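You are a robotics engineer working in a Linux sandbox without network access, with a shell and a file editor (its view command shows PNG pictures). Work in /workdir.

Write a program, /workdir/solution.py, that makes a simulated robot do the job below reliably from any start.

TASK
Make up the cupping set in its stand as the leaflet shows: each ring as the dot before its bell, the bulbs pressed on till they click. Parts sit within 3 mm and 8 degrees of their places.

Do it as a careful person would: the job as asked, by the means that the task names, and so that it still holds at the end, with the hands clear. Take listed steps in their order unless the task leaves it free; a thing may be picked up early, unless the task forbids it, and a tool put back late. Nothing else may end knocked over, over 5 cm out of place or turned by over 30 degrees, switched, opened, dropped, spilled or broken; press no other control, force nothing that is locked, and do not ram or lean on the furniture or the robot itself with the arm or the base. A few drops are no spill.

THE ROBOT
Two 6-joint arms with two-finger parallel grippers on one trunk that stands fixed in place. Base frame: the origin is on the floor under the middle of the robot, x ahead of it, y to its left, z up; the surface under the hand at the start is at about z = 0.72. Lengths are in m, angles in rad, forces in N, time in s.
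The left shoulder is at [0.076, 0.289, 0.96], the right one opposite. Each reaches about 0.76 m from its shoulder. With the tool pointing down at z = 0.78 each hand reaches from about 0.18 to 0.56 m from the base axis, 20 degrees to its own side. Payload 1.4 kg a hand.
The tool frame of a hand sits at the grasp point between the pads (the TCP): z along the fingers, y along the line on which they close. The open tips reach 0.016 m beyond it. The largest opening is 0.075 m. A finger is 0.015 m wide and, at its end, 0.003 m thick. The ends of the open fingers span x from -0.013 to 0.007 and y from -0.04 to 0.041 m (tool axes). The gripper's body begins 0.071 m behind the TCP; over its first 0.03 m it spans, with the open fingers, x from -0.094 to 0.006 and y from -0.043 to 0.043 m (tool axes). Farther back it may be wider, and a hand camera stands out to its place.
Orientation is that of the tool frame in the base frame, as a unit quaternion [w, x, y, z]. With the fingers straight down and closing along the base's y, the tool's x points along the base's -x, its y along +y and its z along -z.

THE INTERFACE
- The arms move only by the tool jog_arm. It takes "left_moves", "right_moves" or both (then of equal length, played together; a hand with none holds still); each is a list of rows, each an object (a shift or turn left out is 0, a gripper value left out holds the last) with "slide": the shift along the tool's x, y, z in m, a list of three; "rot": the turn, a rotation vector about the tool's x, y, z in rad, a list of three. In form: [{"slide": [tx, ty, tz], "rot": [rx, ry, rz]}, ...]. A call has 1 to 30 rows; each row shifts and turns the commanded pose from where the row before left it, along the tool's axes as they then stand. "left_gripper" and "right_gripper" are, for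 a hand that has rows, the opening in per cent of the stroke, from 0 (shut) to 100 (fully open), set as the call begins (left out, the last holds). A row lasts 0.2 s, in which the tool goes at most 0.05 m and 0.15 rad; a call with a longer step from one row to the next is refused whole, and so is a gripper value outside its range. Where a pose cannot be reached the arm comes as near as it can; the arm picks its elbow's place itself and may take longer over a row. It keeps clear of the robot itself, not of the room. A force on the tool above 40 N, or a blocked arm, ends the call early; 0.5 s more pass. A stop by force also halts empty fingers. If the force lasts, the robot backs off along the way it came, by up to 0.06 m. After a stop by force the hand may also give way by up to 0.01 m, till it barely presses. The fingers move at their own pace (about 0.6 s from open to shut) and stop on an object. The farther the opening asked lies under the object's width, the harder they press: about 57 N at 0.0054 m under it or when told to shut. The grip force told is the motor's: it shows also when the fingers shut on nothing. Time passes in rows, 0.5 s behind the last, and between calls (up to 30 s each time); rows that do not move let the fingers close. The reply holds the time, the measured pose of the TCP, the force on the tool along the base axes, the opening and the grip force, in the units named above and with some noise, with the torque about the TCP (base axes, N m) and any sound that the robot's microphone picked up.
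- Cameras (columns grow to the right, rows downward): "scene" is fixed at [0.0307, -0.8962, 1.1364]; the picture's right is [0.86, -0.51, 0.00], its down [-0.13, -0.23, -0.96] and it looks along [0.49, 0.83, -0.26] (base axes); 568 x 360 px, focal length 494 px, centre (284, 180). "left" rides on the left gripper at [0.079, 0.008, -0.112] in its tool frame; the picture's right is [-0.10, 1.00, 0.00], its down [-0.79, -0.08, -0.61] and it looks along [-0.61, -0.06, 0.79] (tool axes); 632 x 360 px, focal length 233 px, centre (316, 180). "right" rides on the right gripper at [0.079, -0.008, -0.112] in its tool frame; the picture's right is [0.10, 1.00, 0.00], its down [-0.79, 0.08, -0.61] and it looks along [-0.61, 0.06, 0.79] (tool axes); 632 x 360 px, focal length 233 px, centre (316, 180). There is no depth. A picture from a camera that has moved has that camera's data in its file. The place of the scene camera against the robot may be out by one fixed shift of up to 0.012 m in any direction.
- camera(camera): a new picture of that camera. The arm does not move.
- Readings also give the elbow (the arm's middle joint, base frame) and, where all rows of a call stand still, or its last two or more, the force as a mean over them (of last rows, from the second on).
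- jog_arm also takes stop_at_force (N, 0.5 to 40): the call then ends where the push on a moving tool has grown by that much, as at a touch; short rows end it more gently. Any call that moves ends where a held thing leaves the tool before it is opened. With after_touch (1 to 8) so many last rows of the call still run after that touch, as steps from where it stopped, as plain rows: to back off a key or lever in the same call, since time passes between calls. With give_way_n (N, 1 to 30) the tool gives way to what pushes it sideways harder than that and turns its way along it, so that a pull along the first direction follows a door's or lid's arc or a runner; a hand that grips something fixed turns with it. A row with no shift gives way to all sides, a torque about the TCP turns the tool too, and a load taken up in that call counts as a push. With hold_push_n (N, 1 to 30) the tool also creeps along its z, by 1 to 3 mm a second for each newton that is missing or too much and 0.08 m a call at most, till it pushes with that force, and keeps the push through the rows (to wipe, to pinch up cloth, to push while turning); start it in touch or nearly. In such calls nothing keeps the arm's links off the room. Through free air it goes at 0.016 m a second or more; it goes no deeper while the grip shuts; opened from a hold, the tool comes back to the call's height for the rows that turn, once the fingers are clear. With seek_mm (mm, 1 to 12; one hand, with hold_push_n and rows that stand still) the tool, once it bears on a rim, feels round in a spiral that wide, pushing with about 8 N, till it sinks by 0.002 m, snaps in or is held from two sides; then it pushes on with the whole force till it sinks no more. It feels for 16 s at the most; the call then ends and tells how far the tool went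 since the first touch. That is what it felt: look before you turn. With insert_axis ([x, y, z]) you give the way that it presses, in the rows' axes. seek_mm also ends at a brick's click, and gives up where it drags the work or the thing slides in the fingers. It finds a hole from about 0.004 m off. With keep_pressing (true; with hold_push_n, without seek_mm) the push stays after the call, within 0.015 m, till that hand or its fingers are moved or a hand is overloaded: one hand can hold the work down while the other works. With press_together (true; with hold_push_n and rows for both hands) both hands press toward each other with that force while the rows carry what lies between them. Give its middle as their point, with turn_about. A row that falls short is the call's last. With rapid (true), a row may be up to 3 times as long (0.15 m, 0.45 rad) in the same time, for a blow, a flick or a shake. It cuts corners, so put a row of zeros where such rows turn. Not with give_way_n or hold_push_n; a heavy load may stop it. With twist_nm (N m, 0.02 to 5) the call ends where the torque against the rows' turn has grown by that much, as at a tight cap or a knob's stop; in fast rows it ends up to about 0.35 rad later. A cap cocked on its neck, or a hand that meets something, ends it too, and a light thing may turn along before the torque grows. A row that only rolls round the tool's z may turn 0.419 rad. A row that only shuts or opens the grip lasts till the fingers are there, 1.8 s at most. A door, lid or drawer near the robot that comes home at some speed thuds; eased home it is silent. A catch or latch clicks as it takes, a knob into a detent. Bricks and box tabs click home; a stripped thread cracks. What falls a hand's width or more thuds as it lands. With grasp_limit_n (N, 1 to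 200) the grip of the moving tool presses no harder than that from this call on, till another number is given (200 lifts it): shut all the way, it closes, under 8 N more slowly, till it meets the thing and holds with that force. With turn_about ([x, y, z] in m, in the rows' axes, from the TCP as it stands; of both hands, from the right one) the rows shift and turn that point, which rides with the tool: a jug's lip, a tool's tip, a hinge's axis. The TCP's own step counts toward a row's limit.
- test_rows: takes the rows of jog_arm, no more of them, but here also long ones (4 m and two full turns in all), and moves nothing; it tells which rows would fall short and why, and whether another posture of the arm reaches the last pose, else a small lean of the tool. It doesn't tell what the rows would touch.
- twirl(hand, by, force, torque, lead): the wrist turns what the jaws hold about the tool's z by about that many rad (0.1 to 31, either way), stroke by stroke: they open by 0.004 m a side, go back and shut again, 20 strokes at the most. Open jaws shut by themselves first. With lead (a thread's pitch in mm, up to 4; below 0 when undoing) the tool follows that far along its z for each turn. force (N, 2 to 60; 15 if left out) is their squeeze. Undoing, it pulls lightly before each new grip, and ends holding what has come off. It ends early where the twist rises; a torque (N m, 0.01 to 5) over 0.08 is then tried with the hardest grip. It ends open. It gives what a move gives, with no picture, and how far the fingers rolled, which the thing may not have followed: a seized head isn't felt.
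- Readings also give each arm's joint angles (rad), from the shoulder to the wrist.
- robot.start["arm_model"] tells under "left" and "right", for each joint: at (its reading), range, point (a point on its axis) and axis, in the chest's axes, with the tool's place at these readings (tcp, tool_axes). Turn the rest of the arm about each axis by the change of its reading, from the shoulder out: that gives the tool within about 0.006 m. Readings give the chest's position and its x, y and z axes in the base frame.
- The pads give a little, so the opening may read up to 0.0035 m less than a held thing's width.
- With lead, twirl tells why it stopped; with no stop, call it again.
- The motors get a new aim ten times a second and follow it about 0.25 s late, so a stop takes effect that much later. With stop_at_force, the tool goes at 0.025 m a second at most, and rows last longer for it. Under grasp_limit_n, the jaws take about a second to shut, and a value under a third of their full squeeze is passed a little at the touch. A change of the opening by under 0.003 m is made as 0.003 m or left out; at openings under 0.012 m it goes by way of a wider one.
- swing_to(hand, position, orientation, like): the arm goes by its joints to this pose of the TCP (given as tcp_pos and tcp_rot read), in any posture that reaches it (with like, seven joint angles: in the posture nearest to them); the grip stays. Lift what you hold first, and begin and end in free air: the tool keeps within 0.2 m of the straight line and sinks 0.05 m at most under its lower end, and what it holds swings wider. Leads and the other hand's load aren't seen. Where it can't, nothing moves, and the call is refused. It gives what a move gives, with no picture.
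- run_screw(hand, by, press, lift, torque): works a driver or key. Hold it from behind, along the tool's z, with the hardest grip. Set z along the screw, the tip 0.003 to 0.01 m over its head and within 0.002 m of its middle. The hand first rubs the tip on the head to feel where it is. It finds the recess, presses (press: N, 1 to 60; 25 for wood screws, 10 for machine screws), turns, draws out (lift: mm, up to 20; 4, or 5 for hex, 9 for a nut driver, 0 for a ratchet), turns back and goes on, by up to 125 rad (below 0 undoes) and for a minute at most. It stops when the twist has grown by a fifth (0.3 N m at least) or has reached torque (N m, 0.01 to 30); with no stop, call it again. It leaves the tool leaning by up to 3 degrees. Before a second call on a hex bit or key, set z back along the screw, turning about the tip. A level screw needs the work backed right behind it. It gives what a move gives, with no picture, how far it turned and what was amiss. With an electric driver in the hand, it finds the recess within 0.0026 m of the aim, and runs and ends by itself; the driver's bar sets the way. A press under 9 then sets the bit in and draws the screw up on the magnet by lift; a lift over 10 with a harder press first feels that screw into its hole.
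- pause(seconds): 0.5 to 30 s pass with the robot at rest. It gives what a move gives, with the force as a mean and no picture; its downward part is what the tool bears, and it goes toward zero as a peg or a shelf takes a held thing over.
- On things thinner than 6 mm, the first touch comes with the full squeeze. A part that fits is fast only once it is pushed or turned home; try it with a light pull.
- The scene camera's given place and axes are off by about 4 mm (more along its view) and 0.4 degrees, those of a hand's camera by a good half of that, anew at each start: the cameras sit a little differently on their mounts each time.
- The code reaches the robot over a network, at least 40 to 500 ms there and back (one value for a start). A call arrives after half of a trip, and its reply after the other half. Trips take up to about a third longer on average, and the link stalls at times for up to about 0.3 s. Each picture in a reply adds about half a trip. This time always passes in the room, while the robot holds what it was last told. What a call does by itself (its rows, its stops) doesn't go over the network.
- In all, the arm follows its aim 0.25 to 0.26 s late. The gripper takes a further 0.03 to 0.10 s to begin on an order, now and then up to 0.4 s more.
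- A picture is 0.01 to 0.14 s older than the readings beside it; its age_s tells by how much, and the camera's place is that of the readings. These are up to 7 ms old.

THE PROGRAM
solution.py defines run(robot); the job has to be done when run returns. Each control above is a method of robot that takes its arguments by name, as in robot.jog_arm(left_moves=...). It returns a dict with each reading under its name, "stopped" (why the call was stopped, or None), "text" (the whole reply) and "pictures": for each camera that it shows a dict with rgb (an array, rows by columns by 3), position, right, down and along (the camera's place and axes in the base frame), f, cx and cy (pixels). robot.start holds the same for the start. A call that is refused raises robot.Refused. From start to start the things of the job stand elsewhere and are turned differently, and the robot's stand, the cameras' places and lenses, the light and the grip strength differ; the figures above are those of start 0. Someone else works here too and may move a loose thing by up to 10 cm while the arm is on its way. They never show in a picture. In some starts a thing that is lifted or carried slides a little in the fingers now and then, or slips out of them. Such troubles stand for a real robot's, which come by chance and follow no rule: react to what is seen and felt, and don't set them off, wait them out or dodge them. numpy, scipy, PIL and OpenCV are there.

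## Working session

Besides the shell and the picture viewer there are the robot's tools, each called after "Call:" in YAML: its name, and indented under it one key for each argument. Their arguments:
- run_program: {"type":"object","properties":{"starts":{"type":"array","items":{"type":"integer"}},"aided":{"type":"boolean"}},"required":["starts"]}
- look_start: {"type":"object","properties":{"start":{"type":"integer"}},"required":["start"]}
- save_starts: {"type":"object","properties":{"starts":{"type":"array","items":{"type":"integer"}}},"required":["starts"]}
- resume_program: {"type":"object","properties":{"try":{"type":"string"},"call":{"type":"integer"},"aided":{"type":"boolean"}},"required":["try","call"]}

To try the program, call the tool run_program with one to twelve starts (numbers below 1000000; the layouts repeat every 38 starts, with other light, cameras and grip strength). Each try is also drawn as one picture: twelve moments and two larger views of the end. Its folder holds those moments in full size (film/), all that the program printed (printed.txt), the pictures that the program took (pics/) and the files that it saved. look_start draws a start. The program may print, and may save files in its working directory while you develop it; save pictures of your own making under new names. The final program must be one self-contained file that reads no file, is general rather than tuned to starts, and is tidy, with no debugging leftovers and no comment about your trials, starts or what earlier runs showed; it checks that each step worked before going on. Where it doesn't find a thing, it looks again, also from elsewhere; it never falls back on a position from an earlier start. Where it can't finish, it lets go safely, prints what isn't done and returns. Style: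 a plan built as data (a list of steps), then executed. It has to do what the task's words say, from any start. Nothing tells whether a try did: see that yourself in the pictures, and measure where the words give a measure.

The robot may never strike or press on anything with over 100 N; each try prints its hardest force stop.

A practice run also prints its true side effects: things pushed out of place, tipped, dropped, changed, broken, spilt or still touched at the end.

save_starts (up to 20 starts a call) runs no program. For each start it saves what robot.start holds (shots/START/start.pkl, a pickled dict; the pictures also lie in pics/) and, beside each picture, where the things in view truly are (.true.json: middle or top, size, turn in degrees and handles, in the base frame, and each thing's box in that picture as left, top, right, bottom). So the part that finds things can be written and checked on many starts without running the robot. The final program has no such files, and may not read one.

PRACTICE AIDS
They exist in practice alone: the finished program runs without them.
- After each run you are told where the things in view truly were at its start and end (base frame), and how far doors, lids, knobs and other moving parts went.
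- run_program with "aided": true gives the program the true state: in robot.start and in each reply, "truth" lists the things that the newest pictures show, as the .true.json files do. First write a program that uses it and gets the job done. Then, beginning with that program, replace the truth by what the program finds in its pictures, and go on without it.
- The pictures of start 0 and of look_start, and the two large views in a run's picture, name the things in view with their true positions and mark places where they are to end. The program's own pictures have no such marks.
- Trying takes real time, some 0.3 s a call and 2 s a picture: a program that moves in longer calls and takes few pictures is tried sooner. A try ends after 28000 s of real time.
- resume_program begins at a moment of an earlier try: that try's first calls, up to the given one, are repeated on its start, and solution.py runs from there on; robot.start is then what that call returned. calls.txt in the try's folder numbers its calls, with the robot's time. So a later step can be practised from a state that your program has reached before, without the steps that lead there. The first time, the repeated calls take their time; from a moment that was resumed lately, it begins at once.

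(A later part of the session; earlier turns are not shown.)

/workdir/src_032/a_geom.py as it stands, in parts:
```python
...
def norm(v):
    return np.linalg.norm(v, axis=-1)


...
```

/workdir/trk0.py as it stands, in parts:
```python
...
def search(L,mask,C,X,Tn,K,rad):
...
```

```bash
cd /workdir && sed -n 1,350p src/c_sight.py
```

```text
# ---------------------------------------------------------------- seeing the parts

# Colours as log(red / green), log(green / blue) and log(brightness), each against the board's.
PALETTE = {
    "pale": [(0, 0, 0), (.02, .03, -.4), (0, -.03, -.15), (-.07, -.08, .25), (-.03, -.06, .1), (.03, .04, -1)],
    "mat": [(-.13, .04, -.15), (-.17, .08, -.7), (-.07, .03, -.3)],
    "wood": [(.18, .2, -.1), (.23, .3, -.6), (.1, .14, 0), (.07, .22, .1)],
    "dark": [(-.02, -.08, -1.9)],
    "glass": [(-.09, -.06, -.3), (-.16, -.04, -.4), (-.08, -.06, -.7)],
    "pink": [(.33, -.13, -.2), (.37, -.07, -.8), (.2, -.14, .05)],
    "brown": [(.36, .27, -1.3), (.2, .1, -1.6), (.45, .4, -1.2)],
    "jade": [(-.35, .18, -.35), (-.29, .2, -1.1)],
    "yellow": [(.05, .6, -.2), (.12, .95, -.7), (.05, .55, -1), (-.05, .4, 0), (.12, .7, -1.6)],
    "green": [(-.5, .33, -.8), (-.7, .55, -1.2), (-.42, .33, -1.5)],
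    "blue": [(-.42, -.52, -.7), (-.3, -.35, -1.2)],
    "purple": [(.25, -.62, -.8), (.12, -.38, -1.2)],
}
USUAL_BOARD, USUAL_WOOD_BLUE, BURNT = np.array([230, 210, 177]), 113, 251
ALIKE = {"jade": ["green"], "green": ["jade"], "brown": ["dark"]}
COLOUR_LOW, COLOUR_STEP, COLOUR_CELLS = np.array([-.8, -.8, -2.2]), np.array([.012, .012, .1]), (120, 150, 28)
LEAFLET_FOOT, LEAFLET_FACE = np.array([.172, 0, TABLE_Z]), unit(np.array([-.28, 0, .125]))


def level_grid(box, step, z=0.0):
    x, y = np.meshgrid(np.arange(box[0], box[1], step), np.arange(box[2], box[3], step), indexing="ij")
    return np.stack([x, y, 0 * x + z], -1)


def board_colour(view):
    """The board's colour, if the view tells. Where it is burnt out, the darker stand shows how bright it is."""
    def colours_at(points):
        pixels = view.project(points)
        return view.sample(view.rgb, pixels)[view.open_at(pixels)]

    points = level_grid(BOARD, .01, BOARD_Z).reshape(-1, 3)
    board = colours_at(points[~inside(STAND, in_frame(view.stand, points), .005) & ~view.behind_stand(points)])
    wood = colours_at(carry(view.stand, level_grid(STAND, .008, STAND_Z).reshape(-1, 3)))
    unburnt = board[board.max(1) < BURNT]
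    if len(unburnt) >= .35 * len(board):
        return np.median(unburnt, 0) if len(unburnt) > 150 else None
    return USUAL_BOARD * np.median(wood[:, 2]) / USUAL_WOOD_BLUE if min(len(board), len(wood)) > 150 else None


def colour_tables():
    """For each look and each cell of colours: 1 where it clearly is this look, -1 where it clearly isn't."""
    cells = np.stack(np.meshgrid(*(np.arange(n) for n in COLOUR_CELLS), indexing="ij"), -1).reshape(-1, 3)
    colours = (COLOUR_LOW + cells * COLOUR_STEP).astype(np.float32)
    distances = {look: np.minimum.reduce([norm((colours - np.float32(c)) * np.float32((1, 1, .2))) for c in samples])
                 for look, samples in PALETTE.items()}
    tables = {}
    for look in PALETTE:
        own = [look] + ALIKE.get(look, [])
        near = np.minimum.reduce([distances[n] for n in own])
        far = np.minimum.reduce([d for n, d in distances.items() if n not in own])
        tables[look] = np.clip(2.5 * (far - near) / (far + near + .02), -1, 1)
    return tables


COLOUR_TABLES = colour_tables()


def sort_colours(view, white):
    """Gives the view its pixels' colour cells, and the pictures in which glass shows."""
    white = np.float32(white + 5)
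    shares = (view.rgb + 5) / white
    shares = np.where(view.rgb < BURNT, shares, shares.max(2, keepdims=True))  # burnt out, it is brighter than it reads
    colours = np.log(shares) @ np.float32([(1, 0, 1 / 3), (-1, 1, 1 / 3), (0, -1, 1 / 3)])
    cells = np.round((colours - COLOUR_LOW) / COLOUR_STEP).astype(int)
    view.cells = np.ravel_multi_index(np.moveaxis(cells, -1, 0), COLOUR_CELLS, mode="clip").astype(np.int32)
    view.blueness = np.log(shares * white + 5) @ np.float32((-1.6, 0, .6))
    # Glass before wood looks pale, so pale counts as glass where nothing pale is behind.
    pale, wood = np.zeros((2,) + view.hidden.shape, np.uint8)
    view.paint(pale, level_grid(BOARD, .0099, BOARD_Z).reshape(-1, 3), 3)
    view.paint(pale, level_grid((0, .3, -.4, .4), .02).reshape(-1, 3)[:, [0, 1, 0]] * (.447, 1, 1) + LEAFLET_FOOT, 3)
    view.paint(wood, carry(view.stand, level_grid((-.064, .065, -.132, .133), .008, STAND_Z).reshape(-1, 3)), 0)
    glass = evidence(view, "glass")
    view.maps["glass"] = np.where(pale > wood, glass, np.maximum(glass, np.minimum(evidence(view, "pale"), .5)))


def evidence(view, look):
    if look not in view.maps:
        view.maps[look] = COLOUR_TABLES[look][view.cells]
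    return view.maps[look]


def outline(shape, view, P):
    """Points on the outline of a part in a view, their pixels and the directions that cross it outwards."""
    def hull(skin):
        points = carry(P, skin)
        pixels = view.project(points)
        order = cv2.convexHull(pixels.astype(np.float32), returnPoints=False)[:, 0]
        return np.c_[skin[:, 2], points, pixels][np.r_[order, order[0]]]

    def along(corners):
        way = np.r_[0, np.cumsum(norm(np.diff(corners[:, 4:], axis=0)))]
        count = int(np.clip(way[-1] / 3, 12, 80))
        at = ((np.arange(count) + .5) * way[-1] / count + np.array([[0], [-1], [1]])) % way[-1]
        here, before, after = np.stack([np.interp(at, way, c) for c in corners.T], -1)
        return np.c_[here, unit(after[:, 4:] - before[:, 4:])[:, ::-1] * (1, -1)]

    def outside(corners, edge):
        normals = unit(np.diff(corners[:, 4:], axis=0))[:, ::-1] * (1, -1)
        return (edge[:, 4:6] @ normals.T - np.sum(corners[1:, 4:] * normals, 1)).max(1)

    hulls, edges = [hull(skin) for skin in shape.skins], []
    for corners in hulls:
        edge = along(corners)
        for other in hulls:
            edge = edge if other is corners else edge[outside(other, edge) > 1.5]
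        edges.append(edge)
    if shape.bore:
        mouths = [hull(shape.bore * circle(40) + z * UP) for z in (0, shape.height)]
        for corners, other in (mouths, mouths[::-1]):
            edge = along(corners)
            edges.append(edge[outside(other, edge) < -1.5] * (1, 1, 1, 1, 1, 1, -1, -1))
    edge = np.vstack(edges)
    for low, high in shape.blank:
        edge = edge[(edge[:, 0] < low) | (edge[:, 0] > high)]
    return edge[:, 1:4], edge[:, 4:6], edge[:, 6:]


def scale_at(view, point):
    """Pixels per metre at this point; 0 if it is out of sight."""
    depth = (point - view.camera[:3, 3]) @ view.camera[:3, 2]
    return view.f / depth if depth > .05 and np.all(abs(view.project(point) - view.centre) < view.size / 2) else 0


def contrasts(shape, view, P, shifts, hidden=None):
    """For shifts of a part: the sum over its outline of how much it looks like an edge, and the share in sight."""
    points, _, normals = outline(shape, view, P)
    pixels = view.project(points + shifts[:, None])
    across = normals * scale_at(view, P[:3, 3] + P[:3, 2] * shape.height / 2) * .001
    seen = view.open_at(pixels, hidden) & ~view.behind_stand(points + .002 * UP)
    inner, outer = (5, 1.5) if shape.look == "glass" else (2, 2.5)
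    inner, outer = pixels - inner * across, pixels + outer * across
    look = evidence(view, shape.look)
    values = (view.sample(look, inner) - view.sample(look, outer)) / 2
    if shape.look == "glass":
        values = values / 2 + np.clip(view.sample(view.blueness, inner) - view.sample(view.blueness, outer), -.3, .3) / .6
    return (values * seen).mean(1), seen.mean(1)


def edge_offsets(shape, view, pixels, normals, reach, scale):
    """How far outside the predicted outline the part's edge shows, in pixels, and where it does."""
    if shape.look == "glass":
        half = int(np.clip(round(.004 * scale), 2, 12))
        values = view.profiles(view.blueness, pixels, normals, reach + half / 2 - 1)
        sums = np.cumsum(np.pad(values, ((0, 0), (1, 0))), 1)
        boxes = (sums[:, half:] - sums[:, :-half]) / half
        return strongest(boxes[:, :-half - 1] - boxes[:, half + 1:], reach, .06)
    values = view.profiles(evidence(view, shape.look), pixels, normals, reach)
    offsets, found = strongest(values[:, :-4] - values[:, 4:], reach, .35)
    values = view.profiles(view.rgb, pixels + offsets[:, None] * normals, normals, 2)
    change = unit(values[:, -2] - values[:, 3])[:, None]
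    finer, sharp = strongest(np.sum((values[:, 5:-1] - values[:, 1:-5]) * change, 2), 1.5, 10)
    return offsets + finer * sharp, found


# Heights on a bell, and how far inside its outline the glass there begins to look blue.
GLASS_INSETS = np.array([(1, 6, 13, 19, 25, 40, 43, 57, 60), (.2, 2.9, 2.6, 1.9, 1.5, 1.2, .2, .2, .9)]) / 1000


def edge_equations(shape, view, P, reach, hidden):
    """Normal equations for the shift and turn of a part about its middle, from one view; and the edge counts."""
    middle = P[:3, 3] + P[:3, 2] * shape.height / 2
    scale = scale_at(view, middle)
    if not scale:
        return np.zeros((6, 6)), np.zeros(6), np.zeros(2)
    points, pixels, normals = outline(shape, view, P)
    seen = view.open_at(pixels, hidden) & ~view.behind_stand(points + .002 * UP)
    if seen.sum() < 6:
        return np.zeros((6, 6)), np.zeros(6), np.zeros(2)
    points, pixels, normals = points[seen], pixels[seen], normals[seen]
    insets = np.interp(in_frame(P, points)[:, 2:], *GLASS_INSETS) * scale * (shape.look == "glass")
    offsets, found = edge_offsets(shape, view, pixels - insets * normals, normals, max(2, round(reach * scale)), scale)
    slopes = np.sum((view.project(points[:, None] + 1e-5 * np.eye(3)) - pixels[:, None]) * normals[:, None], 2) / 1e-5
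    J = np.c_[slopes, np.cross(points - middle, slopes), normals, np.ones(len(points))]
    spread = max(reach / 2.5, .001 if shape.look == "glass" else .0005) * scale + .3
    weights = found / (1 + (offsets / spread) ** 2) ** 2 / spread ** 2 / 2
    H, b = J.T @ (J * weights[:, None]), J.T @ (weights * offsets)
    gain = H[:6, 6:] @ inv(H[6:, 6:] + np.diag((np.array([view.blur, view.blur, .0004]) * scale) ** -2))
    counts = np.sum(found & (abs(offsets) < spread)), len(offsets)
    return H[:6, :6] - gain @ H[6:, :6], b[:6] - gain @ b[6:], np.array(counts)


def lowest_gap(shape, P, stand):
    """The point of a part that is nearest to the ground, and its height over it."""
    points = carry(P, shape.skin)
    gaps = points[:, 2] - ground(points, stand)
    return points[np.argmin(gaps)], gaps.min()


def fit_part(shape, start, sights, information, reaches, resting=False):
    """Fits a part's pose to its outline in (view, hidden) pairs.

    `information` tells how well the shift and turn about its middle are known at `start`. Returns the
    pose, the information on it, the number of edge points that fit and the number in sight."""
    P, total = start, np.zeros(6)
    for reach in reaches:
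        middle = P[:3, 3] + P[:3, 2] * shape.height / 2
        H, b, counts = (sum(x) for x in zip(*[edge_equations(shape, v, P, reach, hidden) for v, hidden in sights]))
        if resting:
            point, gap = lowest_gap(shape, P, sights[-1][0].stand)
            J, weight = np.r_[UP, np.cross(point - middle, UP)], 1 / (.0005 ** 2 + gap ** 2)
            H, b = H + weight * np.outer(J, J), b - weight * J * gap
        change = np.linalg.solve(H + information, b - information @ total)
        P, total = moved(P, middle, change), total + change
    return P, H + information, *counts


def loose(shift, angle):
    return np.diag(np.repeat([shift, angle], 3) ** -2.0)


def resting_pose(shape, middle, R, stand):
    P = pose(R, middle - R[:, 2] * shape.height / 2)
    under = carry(P, shape.skin)
    return shifted(P, UP * (ground(middle, stand) - under[:, 2].min()))


def level_around(spots, radius, stand):
    """Whether the ground is flat within this radius: no edge, peg or hole."""
    around = spots[..., None, :] + radius * circle(12)
    heights = ground(around, stand)
    return (np.ptp(heights, axis=-1) == 0) & np.all((heights < STAND_Z) & ~inside(PEGS, around), -1)


def fit_resting(shape, start, sights, doubt=.01):
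    """The pose of a part on the ground and how well it matches. It stands flat unless the views say otherwise."""
    reaches = (.008, .006, .005, .004, .003, .003, .002, .0015)[doubt < .008:]

    def fitted(start, information, resting):
        P, _, fitting, in_sight = fit_part(shape, start, sights, information, reaches, resting)
        return P, match(shape, P, sights, fitting, in_sight)

    stand = sights[-1][0].stand
    P, score = fitted(start, loose(doubt, .3), True)
    if shape.bore and P[2, 2] < 0:
        P = P @ pose(turn(0, np.pi), UP * shape.height)
    tilt = angle_between(P[:3, 2], UP)
    if tilt > 50 * DEG:
        return P, score
    middle = carry(start if start[2, 2] > .99 else P, UP[None] * shape.height / 2)[0]
    sliding = np.diag([doubt ** -2, doubt ** -2, 1e10, 1e7, 1e7, 1e7])
    upright = fitted(resting_pose(shape, middle, np.eye(3), stand), sliding, False)
    propped = tilt > 5 * DEG or abs(lowest_gap(shape, P, stand)[1]) > .004
    margin = .04 if propped and not level_around(middle, shape.radius + .004, stand) else .2
    return (P, score) if score > upright[1] + margin else upright


CLEAR, SURE = .2, .33  # the least match that counts as seeing a part where it should be, and as finding one
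SPOT_HEIGHTS = {"glass": (.016, .028), "pink": (.022,), "brown": (.005, .016, .058), "jade": (.016, .04)}
LYING = [turn(2, yaw) @ turn(1, tilt) for tilt in (75 * DEG, 100 * DEG) for yaw in np.arange(0, 360, 30) * DEG]
LEANING = [turn(2, yaw) @ turn(1, tilt) for tilt in (30 * DEG, 90 * DEG) for yaw in np.arange(0, 360, 60) * DEG]


def spots(look, views, box, heights, count):
    """Places at which most views show this look, the clearest first."""
    cell = .004
    points = level_grid(box, cell)
    points[..., 2] = ground(points, views[-1].stand)
    points = points + np.multiply.outer(heights, UP)[:, None, None]
    total, weight = np.zeros(points.shape[:-1]), np.full(points.shape[:-1], .7)
    for view in views:
        pixels = view.project(points)
        seen = view.open_at(pixels) & ~view.behind_stand(points)
        total += seen * view.sample(evidence(view, look), pixels)
        weight += seen
    scores = np.array([cv2.blur(np.maximum(layer + .3, 0), (5, 5)) for layer in total / weight]).max(0)
    found = []
    for _ in range(count):
        best = np.unravel_index(np.argmax(scores), scores.shape)
        if scores[best] < .15:
            break
        found.append(points[0][best] - heights[0] * UP)
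        scores[norm(points[0][..., :2] - found[-1][:2]) < .03] = 0
    return found


def best_views(views, point, count):
    useful = [v for v in views if scale_at(v, point) and v.open_at(v.project(point))]
    return sorted(useful, key=lambda v: norm(v.camera[:3, 3] - point))[:count]


def likeliest_poses(shape, spot, views, count=3):
    """Resting poses near the spot that match the views best."""
    stand = views[-1].stand
    shifts = level_grid((-.015, .016, -.015, .016), .003).reshape(-1, 3)
    shifts[:, 2] = ground(spot + shifts, stand) - ground(spot, stand)
    tried = []
    for R in [np.eye(3)] + (LEANING if shape.bore else LYING):
        P = resting_pose(shape, spot, R, stand)
        values, shares = (sum(x) for x in zip(*[contrasts(shape, v, P, shifts) for v in views]))
        scores = values / (shares + .5)
        tried.append((scores.max() + .05 * (R[2, 2] == 1), shifted(P, shifts[np.argmax(scores)])))
    return [P for _, P in sorted(tried, key=lambda t: -t[0])[:count]]


def clarity(shape, P, sights):
    """How clearly a part shows at this pose: 1 at best, 0 for not at all; and in how many views."""
    values, shares = (sum(x)[0] for x in zip(*[contrasts(shape, v, P, np.zeros((1, 3)), hidden) for v, hidden in sights]))
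    return values / (shares + .3), shares


def match(shape, P, sights, fitting, in_sight):
    return (clarity(shape, P, sights)[0] + fitting / (in_sight + 5)) / 2


def masked(view, part, parts):
    """The view, with the pixels that the hand or other parts hide of this part."""
    hidden = view.hidden.copy()
    eye = view.camera[:3, 3]
    for other in parts:
        if other is not part and other.pose is not None:
            if other.shape.look == part.shape.look or norm(other.middle() - eye) < norm(part.middle() - eye):
                for skin in other.shape.skins:
                    view.paint(hidden, carry(other.pose, skin), 2)
    return view, hidden


def find_parts(lost, known, views, guesses, box, spare):
    """Gives poses to those of the lost parts that the views show clearly, where `guesses` have them or in the box.

    It examines `spare` more spots than there are parts of each look."""
    finds = []
    for part in guesses:
        sights = [masked(v, part, known) for v in best_views(views, part.middle(), 5)]
        if sights:
            P, score = fit_resting(part.shape, part.pose, sights)
            finds.append((score, Part(part.shape, P)))
    for look in {part.shape.look for part in lost}:
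        shapes = {part.shape for part in lost if part.shape.look == look}
        count = sum(part.shape.look == look for part in lost + known) + spare
        for spot in spots(look, views, box, SPOT_HEIGHTS.get(look, (.006,)), count):
            near = best_views(views, spot + .01 * UP, 5)
            for shape in shapes if near else ():
                sights = [masked(v, Part(shape, pose(p=spot)), known) for v in near]
                for start in likeliest_poses(shape, spot, near):
                    P, score = fit_resting(shape, start, sights)
                    finds.append((score, Part(shape, P)))
    taken = list(known)
    for score, find in sorted(finds, key=lambda f: -f[0]):
        part = next((p for p in lost if p.shape is find.shape and p.pose is None), None)
        if part and score > SURE and not any(find.overlaps(other) or other.overlaps(find) for other in taken):
            part.pose = find.pose
            note("found", part, score)
            taken.append(part)
```

```bash
cd /workdir && cat > y1.py <<'E'
import re,glob,numpy as np,sys
num=lambda s:np.array(s.split(),float)
n=0
for f in sorted(glob.glob('runs/02[5-9]_*/out.txt')+glob.glob('runs/03*/out.txt')):
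    prev=None
    for l in open(f):
        if '=====' in l: prev=None
        m=re.search(r'^(\d+) \d+s held (.*) at \[(.*?)\] t(\d+) err \[(.*?)\] true t(\d+) .* hand \[(.*?)\] \[(.*?)\]',l)
        if not m: continue
        cur=dict(n=m.group(1),name=m.group(2),t=int(m.group(4)),err=num(m.group(5)),tt=int(m.group(6)),p=num(m.group(7)),a=num(m.group(8)))
        n+=1
        if prev:
            ang=lambda a:np.degrees(np.arctan2(a[0],a[2]))
            d=(ang(cur['a'])-ang(prev['a'])+180)%360-180
            if abs(d)>2 or (abs(cur['t']-cur['tt'])>5 and abs(prev['t']-prev['tt'])<=5):
                if len(sys.argv)<2 or sys.argv[1] in cur['name']:
                    print(f.split('/')[1],cur['n'],cur['name'],'turn %.0f'%d,'slide %.1f'%np.linalg.norm(cur['p']-prev['p']),'est t',cur['t'],'true',cur['tt'],cur['err'],'| prev',prev['t'],prev['tt'])
        prev=cur
print(n)
E
python y1.py | cut -c1-150 | head -100
```

```text
025_start13 838 bulb turn -3 slide 0.4 est t 2 true 5 [ 1.  -1.8 -0.1] | prev 1 4
025_start13 893 bulb turn 3 slide 0.4 est t 3 true 1 [ 2.5  0.  -0.2] | prev 1 1
025_start16 211 medium bell turn 0 slide 0.0 est t 0 true 6 [-0.7  0.3 -1.7] | prev 1 5
025_start2 598 bulb turn -3 slide 0.2 est t 3 true 2 [ 0.4 -0.   0.7] | prev 73 75
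025_start2 644 bulb turn 1 slide 0.2 est t 2 true 8 [-0.2  0.5  0.6] | prev 1 6
025_start2 672 bulb turn -2 slide 0.2 est t 3 true 6 [ 0.  -0.1  0.2] | prev 1 7
025_start24 550 bulb turn -2 slide 0.3 est t 68 true 76 [-0.6 -0.2 -0.3] | prev 70 75
025_start24 555 bulb turn 1 slide 0.1 est t 1 true 8 [ 0.6 -0.9  0.3] | prev 5 4
025_start31 740 bulb turn 2 slide 0.2 est t 79 true 73 [-0.2 -0.3  1.2] | prev 79 75
025_start31 743 bulb turn 3 slide 0.4 est t 76 true 67 [ 0.7 -0.9  1.5] | prev 79 73
025_start35 509 bulb turn 0 slide 0.1 est t 69 true 75 [-0.2  0.5  0.2] | prev 70 75
025_start35 740 bulb turn 2 slide 0.3 est t 2 true 3 [1.3 1.2 1.8] | prev 74 75
025_start35 743 bulb turn -3 slide 0.3 est t 3 true 3 [0.9 0.1 1.7] | prev 2 3
025_start35 778 bulb turn -2 slide 0.3 est t 73 true 75 [ 0.3 -1.5  0.9] | prev 74 74
025_start35 795 bulb turn -3 slide 0.2 est t 3 true 4 [1.4 0.2 0.2] | prev 0 3
025_start35 817 bulb turn 0 slide 0.1 est t 0 true 7 [ 1.   0.8 -0. ] | prev 1 6
025_start35 838 bulb turn -2 slide 0.3 est t 2 true 6 [1.6 0.7 0.1] | prev 1 7
025_start35 847 bulb turn 1 slide 0.1 est t 1 true 8 [ 2.2 -0.7  0.2] | prev 2 6
025_start35 887 bulb turn -0 slide 0.1 est t 0 true 8 [ 1.8 -0.1  0.4] | prev 1 6
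025_start35 908 bulb turn 3 slide 0.3 est t 3 true 9 [ 0.9 -0.1  0.4] | prev 0 8
025_start35 968 bulb turn -2 slide 0.3 est t 70 true 75 [-0.9 -1.2  0.2] | prev 72 75
025_start35 970 bulb turn -1 slide 0.2 est t 70 true 76 [ 0.6 -0.6 -1.3] | prev 70 75
025_start4 670 bulb turn 2 slide 0.1 est t 81 true 75 [-0.6 -0.4  1.1] | prev 79 75
026_start1 681 bulb turn 27 slide 0.1 est t 112 true 113 [ 0.3 -0.8  1.1] | prev 111 113
026_start1 683 bulb turn 5 slide 0.0 est t 113 true 112 [-0.   0.   2.5] | prev 112 113
026_start1 686 bulb turn -17 slide 0.0 est t 112 true 112 [-0.6 -0.1  1.9] | prev 113 112
026_start16 656 bulb turn -2 slide 0.3 est t 69 true 76 [0.2 1.3 0.2] | prev 72 76
026_start16 661 bulb turn -1 slide 0.2 est t 0 true 7 [ 0.6  0.6 -0.5] | prev 4 2
026_start16 840 bulb turn -0 slide 0.1 est t 0 true 6 [-0.3 -0.1 -1.1] | prev 2 4
026_start17 506 bulb turn -1 slide 0.2 est t 70 true 76 [ 0.4  1.  -0.3] | prev 71 76
026_start20 532 bulb turn 0 slide 0.1 est t 1 true 7 [-3.2  2.7  2.6] | prev 1 5
026_start20 569 bulb turn 1 slide 0.2 est t 2 true 9 [-2.2  1.7  1.7] | prev 1 6
026_start3 362 green ring turn 0 slide 0.0 est t 0 true 6 [ 0.4 -0.6  1.5] | prev 1 6
026_start3 692 bulb turn -0 slide 0.1 est t 0 true 6 [-0.9  0.4  0.5] | prev 0 5
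027_start35 262 tiny bell turn 0 slide 0.0 est t 109 true 103 [0.3 0.  1. ] | prev 108 103
028_start44 292 medium bell turn 2 slide 3.1 est t 2 true 1 [ 3.   0.2 -1.2] | prev 1 1
028_start46 503 bulb turn -2 slide 0.1 est t 4 true 2 [0.  0.6 1.1] | prev 71 74
028_start48 534 bulb turn 0 slide 0.2 est t 1 true 7 [-0.4  1.7  1.7] | prev 4 7
028_start49 45 small bell turn -3 slide 13.0 est t 2 true 1 [ -1.6  -0.2 -12.2] | prev 0 0
028_start49 582 green ring turn 15 slide 0.4 est t 16 true 7 [-1.7  1.  -0.4] | prev 0 0
028_start52 406 green ring turn 0 slide 0.0 est t 0 true 6 [ 0.3 -0.1  2.4] | prev 1 5
028_start53 587 bulb turn 3 slide 0.2 est t 73 true 75 [-1.3 -0.8  0.2] | prev 76 75
028_start65 588 bulb turn -2 slide 0.3 est t 78 true 76 [-1.8  1.9  0.6] | prev 80 75
030_start73 524 bulb turn 3 slide 0.3 est t 2 true 3 [0.5 1.8 2.2] | prev 74 75
030_start73 558 bulb turn 3 slide 0.3 est t 1 true 2 [ 0.2 -1.4  2. ] | prev 76 75
030_start73 561 bulb turn -2 slide 0.3 est t 2 true 2 [-0.4 -1.7  1.3] | prev 1 2
030_start80 698 bulb turn 2 slide 0.2 est t 84 true 75 [ 1.  -0.8  1. ] | prev 82 75
030_start80 735 bulb turn -1 slide 0.2 est t 1 true 7 [1.  1.  0.6] | prev 5 1
030_start83 308 tiny bell turn -7 slide 4.9 est t 110 true 110 [ 2.4 -0.8  0.2] | prev 102 104
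030_start83 755 bulb turn 3 slide 0.4 est t 4 true 2 [0.4 0.2 1.7] | prev 71 74
030_start83 758 bulb turn -3 slide 0.3 est t 4 true 5 [ 0.8 -0.3  1.3] | prev 4 2
030_start89 476 purple ring turn 0 slide 0.0 est t 0 true 6 [ 0.6  0.8 -0.5] | prev 0 1
032_start112 260 yellow ring turn 0 slide 0.0 est t 1 true 8 [ 0.3 -0.2  1.5] | prev 23 25
032_start113 442 green ring turn 0 slide 0.0 est t 1 true 7 [0.1 1.3 0.2] | prev 0 1
032_start113 465 green ring turn 0 slide 0.0 est t 0 true 6 [0.3 0.2 0.1] | prev 1 6
032_start114 110 mushroom turn -8 slide 1.8 est t 14 true 15 [ 2.4 -0.6 -1.1] | prev 6 6
032_start115 483 purple ring turn 0 slide 0.0 est t 0 true 6 [-0.4  1.2 -1.2] | prev 0 0
032_start116 500 blue ring turn -5 slide 0.1 est t 5 true 15 [-1.1 -1.1 -0.6] | prev 3 4
032_start80 425 blue ring turn 0 slide 0.0 est t 0 true 6 [-0.6 -0.6 -2.3] | prev 1 6
032_start92 515 purple ring turn 0 slide 0.0 est t 0 true 6 [-0.7  1.2  0.8] | prev 0 0
032_start92 632 bulb turn 28 slide 2.7 est t 27 true 0 [-1.5  1.2  0.2] | prev 75 75
3582
```

```bash
cd /workdir && cat replay.py | head -50; cat > y2.py <<'E'
import re,glob,numpy as np,sys,collections
num=lambda s:np.array(s.split(),float)
D=collections.defaultdict(list)
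for f in sorted(glob.glob('runs/02[5-9]_*/out.txt')+glob.glob('runs/03*/out.txt')):
    for l in open(f):
        m=re.search(r'^(\d+) \d+s placed (.*) at \[(.*?)\] t(\d+) err \[(.*?)\] true t(\d+) (\S+)/(\S+) (\S+) (\S+)',l)
        if not m: continue
        err=np.linalg.norm(num(m.group(5)));v=max(int(m.group(7))/100,float(m.group(9)));share=float(m.group(10))
        if share>.4: D[m.group(2).split()[-1],err<8].append((v,f.split('/')[1],m.group(1)))
for k,v in sorted(D.items()):
    v.sort(); print(k,len(v),v[:6] if k[1] else v[::-1][:8])
E
python y2.py
```

```text
from sim import *
import glob,sys
def load(f):
    d=json.load(open(f[:-3]+'json'));p={k:np.array(v) if isinstance(v,list) else v for k,v in d.items()};p['rgb']=cv2.imread(f)[:,:,::-1].copy();return p
class Fake:
    def camera(s,camera): return {'pictures':{camera:s.next}}
def replay(s,verbose=True):
    R=Fake();R.start=pickle.load(open(f'shots/{s}/start.pkl','rb'));views=[];arms=[]
    for h in SIDES:
        a=Arm(R,h);arms.append(a);fing=[];res=[]
        for k,f in enumerate(sorted(glob.glob(f'runs/008_start{s}/pics/*_{h}.png'))[1:]):
            R.next=p=load(f);given=pose(np.array([p[k] for k in('right','down','along')]).T,p['position'])
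            q=backward(inv(a.home)@given@inv(MOUNTS[h]));a.play=np.sign(q-a.q);a.q=q;a.width=.075 if 1<=k<=3 else 0
            if k==0:
                v=a.find_stand()
                if v is None: print(s,h,'not found');break
            else:
                v=a.picture();g=v.camera;a.locate(v);res.append('%.1f%s'%(norm(v.camera[:3,3]-g[:3,3])*1000,'' if v.fitted else '!'))
            v.file=f;views.append(v)
            if a.width>.07: fing.append((v,a.width))
        if fing: a.hand_eye=fit_fingers(fing,MOUNTS[h])
        if verbose: print(s,h,res,(a.home[:3,3]-a.base[:3,3]) if a.base is not None else None)
    return views,arms
if __name__=='__main__':
    for s in map(int,sys.argv[1:]): replay(s)
('bell', np.False_) 1 [(0.48, '030_start67', '685')]
('bell', np.True_) 474 [(0.37, '032_start116', '333'), (0.4, '026_start16', '239'), (0.4, '030_start67', '252'), (0.42, '030_start92', '244'), (0.42, '032_start103', '228'), (0.43, '028_start46', '141')]
('bottle', np.True_) 37 [(0.45, '032_start101', '714'), (0.5, '028_start59', '663'), (0.53, '030_start83', '866'), (0.54, '030_start92', '389'), (0.62, '030_start80', '429'), (0.63, '032_start92', '874')]
('bulb', np.False_) 5 [(0.14, '032_start92', '647'), (0.05, '032_start92', '908'), (0.02, '032_start92', '912'), (0.0, '032_start92', '847'), (-0.02, '032_start92', '842')]
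('bulb', np.True_) 766 [(0.59, '030_start92', '981'), (0.61, '032_start92', '822'), (0.62, '026_start7', '749'), (0.64, '028_start57', '743'), (0.64, '032_start114', '691'), (0.64, '032_start92', '840')]
('mushroom', np.False_) 2 [(0.53, '028_start53', '106'), (0.46, '025_start2', '882')]
('mushroom', np.True_) 121 [(0.44, '026_start23', '745'), (0.44, '028_start53', '690'), (0.46, '025_start24', '163'), (0.46, '032_start115', '761'), (0.48, '030_start83', '154'), (0.49, '026_start23', '136')]
('ring', np.False_) 2 [(0.76, '028_start57', '409'), (0.76, '026_start20', '459')]
('ring', np.True_) 404 [(0.51, '026_start7', '417'), (0.53, '028_start49', '496'), (0.54, '028_start59', '325'), (0.54, '030_start83', '561'), (0.55, '026_start23', '380'), (0.55, '028_start44', '343')]
```

```bash
cd /workdir && grep -l "slipped_pose" *.py; cat r1.py | head -40; sed -n 1,70p src/b_pic.py
```

```text
final.py
final_029.py
final_031.py
h13.py
h13b.py
main.py
# replay of the refit sequences; errors against the truth
from v import *
import dev,collections,main
class W: refit=Worker.refit
def seqs(d):
    R=Run(d);cur=None;out=[]
    heads=[int(l.split()[0]) for l in open(R.d+'/out.txt') if ' ===== ' in l]+[10**6]
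    for a,b in zip(heads,heads[1:]):
        ns=[(n,name,P) for n,kind,name,P,x in R.notes if kind=='refit' and a<n<=b]
        if not ns: continue
        ms=sorted(k for k in R.V if ns[0][0]<=k<=ns[-1][0])
        out.append((ns[0][1],ms,ns[0][2]))
    return R,out
def test(d):
    R,S=seqs(d);res=[]
    for name,ms,P0 in S:
        w=R.V[ms[0]];parts=[Part(SH[n],P,pl) for n,P,pl in w['parts'] if P is not None];sh=SH[name]
        part=min((p for p in parts if p.shape is sh),key=lambda p:norm(p.pose[:3,3]-P0[:3,3]))
        wk=W();wk.world=World(parts);views=[];es=[]
        try:
            for k,m in enumerate(ms):
                views.append(R.view(m));wk.refit(part,views,k==0)
                T=[t for t in R.V[m]['truth'] if dev.key_of(sh) in t['name'] and 'centre' in t]
                if T: t=min(T,key=lambda t:norm(t['centre']-R.S-part.middle()))
                u=unit((views[-1].camera[:3,3]-part.middle())*(1,1,0));e=(part.middle()+R.S-t['centre'])*1000
                es.append((e@u,e@np.cross(UP,u),e[2],angle_between(part.pose[:3,2],UP)/DEG-t['tilt']))
        except Setback as s: print(d,ms,s);continue
        res.append((d,ms[-1],name.split()[-1],es[0],es[-1]))
    return res
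if __name__=='__main__':
    from multiprocessing import Pool
    res=sum(Pool(2).map(test,sys.argv[1:]),[])
    for k in sorted({r[2] for r in res}):
        a=np.array([r[3] for r in res if r[2]==k]);b=np.array([r[4] for r in res if r[2]==k])
        print(k,len(a),'first',a.mean(0),a.std(0),'last',b.mean(0),b.std(0))
    for r in res:
        if norm(np.array(r[4][:3]))>2.6 or abs(r[4][3])>6: print(r[:3],np.array(r[3]),np.array(r[4]))
# ---------------------------------------------------------------- the stand and its board
# The world frame has its origin on the floor under the stand's place on the board, x towards its back row.
# The board is fixed. The stand may slide, so it has a pose of its own.

TABLE_Z, BOARD_Z, STAND_Z = .720, .728, .752
STAND = (-.068, .068, -.135, .135)
BOARD = (-.150, .160, -.250, .250)
PEGS = (-.123, -.101, -.225, .225)  # a row of low pegs on the board
SEAT_X, DOT_X, DOT_RADIUS, SEAT_DEPTH = -.022, -.059, .005, .007
SEAT_Y = (.108, .047, -.021, -.096)
BELL_RADII = (.015, .019, .023, .027)
BOTTLE_HOLE, MUSHROOM_HOLE = (.044, .070, .0168), (.044, -.060, .0068)


def inside(box, p, margin=0.0):
    return ((p[..., 0] > box[0] - margin) & (p[..., 0] < box[1] + margin)
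            & (p[..., 1] > box[2] - margin) & (p[..., 1] < box[3] + margin))


def ground(p, stand):
    return np.where(inside(STAND, in_frame(stand, p)), STAND_Z, np.where(inside(BOARD, p), BOARD_Z, TABLE_Z))


def box_distance(box, top, p):
    gaps = np.stack([np.maximum(box[0] - p[..., 0], p[..., 0] - box[1]),
                     np.maximum(box[2] - p[..., 1], p[..., 1] - box[3]), p[..., 2] - top], -1)
    return norm(np.maximum(gaps, 0)) + np.minimum(gaps.max(-1), 0)


def circle(count):
    t = (np.arange(count) + .5) * 2 * np.pi / count
    return np.c_[np.cos(t), np.sin(t), 0 * t]


def landmark_edges():
    """Points on the edges of the stand and the board, with their outward direction and kind."""
    points, outward, kinds = [], [], []

    def add(p, out, kind):
        points.append(p)
        outward.append(np.broadcast_to(out, p.shape))
        kinds.extend([kind] * len(p))

    for (x0, x1, y0, y1), z, kind, step in ((STAND, STAND_Z, "stand", .006), (BOARD, BOARD_Z, "board", .008)):
        corners = np.array([(x0, y0, z), (x1, y0, z), (x1, y1, z), (x0, y1, z)])
        for a, b in zip(corners, np.roll(corners, -1, 0)):
            share = np.linspace(0, 1, int(norm(b - a) / step))[1:-1, None]
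            add(a + share * (b - a), np.cross(unit(b - a), UP), kind)
    for y, radius in zip(SEAT_Y, BELL_RADII):
        add((SEAT_X, y, STAND_Z) + (radius + .0003) * circle(30), circle(30), "hole")
        add((DOT_X, y, STAND_Z) + DOT_RADIUS * circle(12), circle(12), "dot")
    for x, y, radius in (BOTTLE_HOLE, MUSHROOM_HOLE):
        add((x, y, STAND_Z) + radius * circle(24), circle(24), "hole")
    return np.vstack(points), np.vstack(outward), np.array(kinds)


EDGE_POINTS, EDGE_OUTWARD, EDGE_KINDS = landmark_edges()


# ---------------------------------------------------------------- pictures

class View:
    """A picture of a hand's camera, with the poses of the camera and the stand and the pixels that the hand hides."""

    def __init__(self, picture, camera, stand):
        self.rgb = cv2.GaussianBlur(picture["rgb"].astype(np.float32), (0, 0), .6)
        self.f, self.centre = picture["f"], np.array([picture["cx"], picture["cy"]])
        self.size = np.array(self.rgb.shape[1::-1])
        self.camera, self.stand = camera, stand
        self.hidden = np.zeros(self.rgb.shape[:2], np.uint8)
```

```bash
cd /workdir && cat src/e_arm.py
```

```text
# ---------------------------------------------------------------- an arm and where it truly is

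SIDES = {"left": 1, "right": -1}
MOUNTS = {"left": from_twist((.07941, .00773, -.11245, -.4967, -.54725, 1.60191)),
          "right": from_twist((.07934, -.00782, -.11152, -.53367, -.48385, 1.41544))}

# The faults of an arm: shift and turn of its base, joint offsets, shift and turn of the camera on
# the hand, sag per torque and play of each joint, and how far it falls short when stretched.
# Their usual values and their spreads:
FAULT_USUAL = np.r_[np.zeros(18), 0, .0005, .0005, .008, .024, 0, .0019, .0002, .0002, .0002, .0005, .0004, 0]
FAULT_SPREAD = np.r_[.05, .05, .008, .015, .02, .08, 1e-4, .015, .015, .045, .03, .05, [.0025] * 3, [.003] * 3,
                     1e-5, .0004, .0007, .001, .004, 1e-5, .0004, .0003, .0003, .0003, .0005, .0005, .1]
SHORTFALL = np.array([0, -.55, 1, -.5, 0, 0])
PLAY_WIDTH = .002
# The robot's own body in the frame of an arm's chain, and a few balls that stand for the hand.
PEDESTAL, PEDESTAL_Z, COLUMN = (-1, .115, -1, 1), -.085, .06
HAND_BULK = np.array([(87, 0, -121, 25), (-44, 0, -150, 34), (-84, 0, -78, 35), (0, 0, 0, 40), (-44, 0, -210, 34)]) / 1000
GRAZING = .06  # from less than this height over the stand, its top can't be seen well
FLEX = np.diag(np.repeat([.003, .015], 3) ** 2)  # what a push on the hand adds to the covariance of its pose


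def stretch(q):
    return np.maximum(0, -.72 - q[..., 2:3])


def unmodelled(q):
    """The covariance of what the faults leave unexplained of the camera's pose."""
    return np.diag(np.repeat([.00045 + .005 * stretch(q)[0], .0008 + .008 * stretch(q)[0]], 3) ** 2)


CLICK = "snap"  # what the microphone tells of a bulb that goes home


class Setback(Exception):
    """Something went otherwise than planned, so the robot has to look again."""


class Arm:
    """Moves one arm, and learns from pictures of the stand how its readings differ from the truth."""

    def __init__(self, robot, side):
        self.robot, self.side = robot, side
        self.home = pose(p=(.06, .3 * SIDES[side], .96))
        self.base = None  # the chain's base in the world frame, once the stand has been found
        self.faults, self.doubt = FAULT_USUAL.copy(), np.diag(FAULT_SPREAD ** 2)
        self.sightings = []
        self.last_fix = None
        self.hand_eye = MOUNTS[side]  # the camera in the frame of the fingers
        self.play, self.lead, self.q = np.zeros(6), np.zeros(6), None
        self.white = None
        self.clicked = False
        self.read(robot.start)
        self.command = forward(self.q)

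    def read(self, reply):
        s = SIDES[self.side]
        q = np.array(reply[self.side + "_joint angles"])[[0, 1, 3, 4, 5, 6]]
        q = (q - np.array([0, 0, 1, 1, 1, 0]) * np.pi / 2) * (-s, 1, 1, 1, s, s)
        self.refine(q, pose(forward(q)[:3, :3], reply[self.side + "_tcp_pos"] - self.home[:3, 3]))
        self.width = reply[self.side + "_width"]
        self.clicked |= CLICK in reply["text"]
        self.reply = reply

    def refine(self, q, reading):
        """Takes the joint angles near `q` that give this reading of the tool's pose."""
        for _ in range(2):
            J = jacobian(q)
            q = q + np.linalg.solve(J.T @ J + 1e-5 * np.eye(6), J.T @ difference(reading, forward(q)))
        if self.q is not None:
            self.play = np.clip(self.play + (q - self.q) / PLAY_WIDTH, -1, 1)
        self.q = q

    # -- the model

    def camera_by_model(self, faults, q, play, torques):
        true_q = q + faults[6:12] + faults[18:24] * torques - faults[24:30] * play + faults[30] * stretch(q) * SHORTFALL
        return self.base @ from_twist(faults[:6]) @ forward(true_q) @ from_twist(faults[12:18]) @ MOUNTS[self.side]

    def fix(self, q):
        """What the last picture showed beyond the model; it fades with the distance from there."""
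        if self.last_fix is None:
            return np.eye(4)
        return from_twist(self.last_fix[1] * np.exp(-(norm(q - self.last_fix[0]) / .4) ** 2))

    def camera(self):
        return self.camera_by_model(self.faults, self.q, self.play, weight_torques(self.q)) @ self.fix(self.q)

    def correct(self, shift):
        """Takes the hand to be this much off the place where it was thought to be."""
        self.last_fix = self.q, to_twist(self.fix(self.q) @ inv(self.camera()) @ shifted(self.camera(), shift))

    def tool(self):
        return self.camera() @ inv(self.hand_eye)

    def tool_at(self, q):
        return self.camera_by_model(self.faults, q, 0, weight_torques(q)) @ inv(self.hand_eye)

    def wrist_at(self, q):
        """The pose that the fingers would have with the last two joints straight."""
        return self.tool_at(np.where(np.arange(6) < 4, q, -self.faults[6:12]))

    def joints_for(self, tools):
        """The joint readings at which the fingers truly have these poses; NaN where out of reach."""
        flange = self.hand_eye @ inv(from_twist(self.faults[12:18]) @ MOUNTS[self.side])
        true_q = backward(inv(self.base @ from_twist(self.faults[:6])) @ tools @ flange)
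        q = true_q - self.faults[6:12] - self.faults[18:24] * weight_torques(true_q)
        return q - self.faults[30] / (1 - self.faults[30]) * stretch(q) * SHORTFALL

    def slack(self, q):
        """How far the joints stay from their ends, the elbow from being stretched and the hand from the robot."""
        both = np.stack([q, q + self.faults[6:12]])
        ends = np.minimum(both - LOW, HIGH - both).min((0, -1))
        points = carry(forward(q), HAND_BULK[:, :3])
        body = np.minimum(box_distance(PEDESTAL, PEDESTAL_Z, points), norm(points[..., :2]) - COLUMN) - HAND_BULK[:, 3]
        return np.nan_to_num(np.minimum.reduce([ends, (both[..., 2].min(0) + 1.1) / 2, 5 * body.min(-1)]), nan=-1)

    def misfits(self, faults, sightings):
        q, play, torques, seen = (np.array([s[k] for s in sightings]) for k in range(4))
        T = inv(seen) @ self.camera_by_model(faults, q, play, torques)
        return np.hstack([T[:, :3, 3], Rotation.from_matrix(T[:, :3, :3]).as_rotvec()])

    def slopes(self, sightings):
        now = self.misfits(self.faults, sightings)
        changed = [self.misfits(self.faults + 1e-6 * e, sightings) for e in np.eye(len(self.faults))]
        return now, np.moveaxis(np.array(changed) - now, 0, -1) / 1e-6

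    def learn(self):
        for _ in range(2):
            misfit, J = self.slopes(self.sightings)
            W = np.array([s[4] for s in self.sightings])
            W = W / (1 + np.einsum("ni,nij,nj->n", misfit, W, misfit) / 30)[:, None, None] if _ else W
            H = np.einsum("nia,nij,njb->ab", J, W, J) + np.diag(FAULT_SPREAD ** -2)
            pull = np.einsum("nia,nij,nj->a", J, W, misfit) + (self.faults - FAULT_USUAL) / FAULT_SPREAD ** 2
            self.doubt = inv(H)
            self.faults = self.faults - self.doubt @ pull

    def picture(self, stand):
        reply = self.robot.camera(camera=self.side)
        picture = reply["pictures"][self.side]
        self.clicked |= CLICK in reply["text"]
        axes = Rotation.from_matrix(np.array([picture[k] for k in ("right", "down", "along")]).T).as_matrix()
        given = pose(axes, picture["position"])
        self.refine(self.q, inv(self.home) @ given @ inv(MOUNTS[self.side]))
        view = View(picture, self.hand_eye, stand)
        for piece in hand_outline(self.width):
            view.paint(view.hidden, piece, 4)
        view.camera = given if self.base is None else self.camera()
        return view

    def find_stand(self, view):
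        """Looks for the stand all over the first picture, and so places the arm in the world."""
        given, spread = view.camera, np.diag(np.repeat([.03, .06], 3) ** 2)
        guesses = stand_candidates(view, (.53, 0), .3, np.arange(-20, 21, 5) * DEG, np.arange(-.1, .11, .05))
        seen = max((track_stand(view, guess, spread, (14, 10, 7, 4, 2, 2)) for guess in guesses), key=lambda s: s.fitting)
        if not seen.good() or seen.fitting < 150:
            return False
        offset = seen.camera @ inv(given)
        level = turn(2, np.arctan2(offset[1, 0], offset[0, 0]))
        self.base = pose(level, (seen.camera[:3, 3] - level @ given[:3, 3]) * (1, 1, 0)) @ self.home
        self.take_sighting(view, seen, spread, None)
        return True

    def locate(self, view, hidden, touching):
        """Corrects the view's poses, and the arm's model, by the edges of the stand and the board in it.

        Where they aren't as expected, the stand has slid or been moved, or the model is worse than thought."""
        state = (self.q, self.play, weight_torques(self.q))
        guess = self.camera_by_model(self.faults, *state)
        J = self.slopes([state + (guess,)])[1][0]
        usual = J @ self.doubt @ J.T + unmodelled(self.q) + FLEX * touching
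        explanations = []

        def explain(penalty, spread, slide=1e-6, stand=None):
            blur = 1.5 * view.f * ((np.sqrt(np.trace(spread[:3, :3])) + slide) / .25 + np.sqrt(np.trace(spread[3:, 3:])))
            seen = track_stand(view, guess, spread, [r for r in (14, 10, 7, 5) if r < blur] + [3, 2], hidden, stand, slide)
            change = to_twist(inv(guess) @ seen.camera)
            explanations.append(((seen.fitting - change @ np.linalg.solve(spread, change) / 2 - penalty) * seen.good(), seen))

        def explained(share):
            return touching or any(score > seen.in_sight * share - 10 for score, seen in explanations)

        explain(0, usual)
        if not explained(.9) and guess[2, 3] > STAND_Z + GRAZING:
            explain(10, usual, .008)
            explain(12, usual, .004, np.eye(4))
        if not explained(.9):
            explain(15, 25 * usual)
        if not explained(.7) and view.open_at(view.project(level_grid(STAND, .02, STAND_Z))).mean() > .8:
            for camera in stand_candidates(view, (0, 0), .12, np.arange(-36, 37, 6) * DEG, (0,)):
                explain(40, usual, .012, view.camera @ inv(camera))
        seen = max(explanations, key=lambda e: e[0])[1]
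        self.last_fix = None
        if seen.good() and touching:
            self.last_fix = self.q, to_twist(inv(guess) @ seen.camera)
        elif seen.good():
            self.take_sighting(view, seen, usual, hidden)
        view.camera = self.camera()
        return seen

    def take_sighting(self, view, seen, spread, hidden):
        seen = track_stand(view, seen.camera, 400 * spread, (2,), hidden, seen.stand)
        weight = inv(inv(seen.information + 1e-6 * inv(spread)) + unmodelled(self.q))
        self.sightings = self.sightings[:10] + self.sightings[10:][-50:]
        self.sightings.append((self.q, self.play, weight_torques(self.q), seen.camera, weight))
        self.learn()
        self.last_fix = self.q, unmodelled(self.q) @ weight @ to_twist(inv(self.camera()) @ seen.camera)
        view.camera, view.stand = self.camera(), seen.stand

    # -- moves

    def jog(self, commands, step=.045, opening=None, rest=0, **options):
        """Leads the commanded pose through these poses, as far as the arm can follow."""
        rows = []
        for goal in commands:
            v = to_twist(inv(self.command) @ goal)
            count = int(max(norm(v[:3]) / step, norm(v[3:]) / min(.14, 4 * step))) + 1
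            path = [self.command @ from_twist(v * k / count) for k in range(count + 1)]
            moves = [to_twist(inv(a) @ b) for a, b in zip(path, path[1:])]
            rows += [{"slide": m[:3].tolist(), "rot": m[3:].tolist()} for m in moves]
            self.command = goal
        rows += [{"slide": [0, 0, 0]}] * rest
        if opening is not None:
            options[self.side + "_gripper"] = float(np.clip(opening / FULL_OPENING, 0, 1) * 100)
        for first in range(0, len(rows), 30):
            try:
                self.read(self.robot.jog_arm(**{self.side + "_moves": rows[first:first + 30]}, **options))
                stopped = self.reply["stopped"]
            except self.robot.Refused as refusal:
                stopped = f"a move was refused: {refusal}"
            if stopped or "out of reach" in self.reply["text"]:
                self.stay()
                if stopped:
                    raise Setback(stopped)
                break

    def stay(self):
        """Commands the pose that the arm has come to, so that the command is known again after a stop."""
        self.command, self.lead = forward(self.q), np.zeros(6)
        at, turned, joints = (list(self.reply[self.side + key]) for key in ("_tcp_pos", "_tcp_rot", "_joint angles"))
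        with contextlib.suppress(self.robot.Refused):
            self.read(self.robot.swing_to(hand=self.side, position=at, orientation=turned, like=joints))

    def travel(self, path, **options):
        """Moves through these joint angles."""
        self.lead = np.zeros(6)
        self.jog(forward(path[1:]), **options)

    def aim_for(self, goal):
        q = self.q + self.joints_for(goal) - self.joints_for(self.tool())
        if np.isnan(q).any() or norm(self.miss(goal)) > .09:
            raise Setback("a pose is out of reach")
        return q

    def led(self, q):
        T = forward(q)
        return moved(T, T[:3, 3], self.lead)

    def edge_to(self, goal, gain=.6, **options):
        """A short straight move of the fingers to a true pose. It learns by how much the arm trails."""
        q = self.aim_for(goal)
        self.jog([self.led(q)], **options)
        limit = np.repeat([.012, .04], 3)
        self.lead = np.clip(self.lead + gain * difference(forward(q), forward(self.q)), -limit, limit)

    def miss(self, goal, point=np.zeros(3)):
        """How far a point that rides with the fingers is from where this pose has it."""
        return carry(goal, point[None])[0] - carry(self.tool(), point[None])[0]

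    def settle(self, goal, sideways, upright, point=np.zeros(3), tries=10):
        for _ in range(tries):
            miss = self.miss(goal, point)
            if norm(miss[:2]) < sideways and abs(miss[2]) < upright:
                break
            self.edge_to(goal)

    def leaning(self, q, push, point=np.zeros(3)):
        """The joint command under which the soft arm stays at q and pushes with this force at a point of the hand."""
        frames = chain(q)
        at = carry(frames[-1], point[None])[..., 0, :]
        torques = np.stack([np.sum(np.cross(at - F[..., :3, 3], push) * F[..., :3, a], -1)
                            for F, a in zip(frames, JOINT_AXES)], -1)
        return q + torques * (1 / STIFFNESS + self.faults[18:24])
```

```bash
cd /workdir && cat v.py | head -50; cat h13b.py | head -50
```

```text
from dbg import *
import pickle,sys,glob,json
np.set_printoptions(precision=1,suppress=True,linewidth=170)
SH={s.name:s for s in [BOTTLE,MUSHROOM,BULB]+BELLS+RINGS}
class Run:
    def __init__(s,d):
        s.d=glob.glob(f'/workdir/runs/{d}')[0];s.calls,V,s.notes,s.S=pickle.load(open(s.d+'/log.pkl','rb'));s.V={v['n']:v for v in V}
        files=sorted((f for f in glob.glob(s.d+'/pics/*.png') if '/000_' not in f),key=lambda f:int(f.split('/')[-1].split('_')[0]));s.F=dict(zip([i+1 for i,c in enumerate(s.calls) if c[0]=='camera'],files))
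    def view(s,n):
        d=s.V[n];f=s.F[n];j=json.load(open(f[:-3]+'json'));raw=cv2.imread(f)[:,:,::-1].copy()
        v=View(dict(j,rgb=raw),d['hand_eye'],d['stand']);v.raw=raw
        for piece in hand_outline(d['w']): v.paint(v.hidden,piece,4)
        v.camera=d['C'];v.stand=d.get('stand',np.eye(4));sort_colours(v,d['white'] if d['white'] is not None else (240,222,190));v.d=d;return v
if __name__=='__main__':
    R=Run(sys.argv[1]);a,b=map(int,sys.argv[2:4]);ims=[];kinds=sys.argv[4].split(',') if len(sys.argv)>4 else None
    for n,kind,name,P,x in R.notes:
        if a<=n<=b and (not kinds or kind in kinds):
            m=max(k for k in R.V if k<=n);v=R.view(m);ims.append(crop(v,SH[name],P,size=300,text=f'{n} {kind} {name}',raw=v.raw))
    sheet([ims[i:i+6] for i in range(0,len(ims),6)])
from v import *
import dev,collections,time
# replay of the new in-hand estimator on logged carries
for d in sys.argv[1:]:
    R=Run(d);last=None;ln=0
    for n,w in R.V.items():
        if w['held']!='bulb': last=None;continue
        if w['touching']: continue
        v=R.view(n);sh=SH[w['held']];T=w['C']@inv(w['hand_eye']);grip=w['grip']
        parts=[Part(SH[a],P) for a,P,_ in w['parts']]
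        def hid(P):
            me=min((p for p in parts if p.shape is sh and p.pose is not None),key=lambda p:norm(p.pose[:3,3]-P[:3,3]));me.pose=P;return masked(v,me,parts)[1]
        if last!=w['held']:
            k=0;P0=T@w['in_hand'];P=settled_pose(sh,P0,(v,hid(P0)),T,grip,w['w']);marks=[];sc=0;print('\n',d[4:],n,sh.name[:8],end=': ');prev=T
        else:
            if k>7: continue
            if abs(w["w"]-lw)>.002: marks=[np.zeros((1,5))]
            P0=T@ih;P,sc=slipped_pose(P0,np.vstack(marks),v,hid(P0),carry(P0,grip[None])[0],T[:3,1],np.array([-UP,T[:3,:3]@prev[:3,:3].T@-UP,T[:3,2]]))
        if sh is BULB and k: P=settled_pose(sh,P,(v,hid(P)),T,grip,w["w"])
        ih=inv(T)@P;marks=marks[-2:]+[marks_on(sh,P,v,hid(P))];lw=w["w"];last=w["held"];k+=1;prev=T;mid=Part(sh,P).middle()
        ts=[t for t in w['truth'] if dev.key_of(sh) in t['name'] and 'centre' in t]
        if not ts: continue
        t=min(ts,key=lambda t:norm(t['centre']-R.S-mid));e=(mid+R.S-t['centre'])@T[:3,:3]*1000
        ch=difference(P,P0);print('%s(%.0f,%.0f;%.0f/%d)'%('*%.0f,%.0f'%(norm(ch[:3])*1000,norm(ch[3:])/DEG) if norm(ch)>.001 else '',e[0],e[2],angle_between(P[:3,2],UP)/DEG,t['tilt']),end='')
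```

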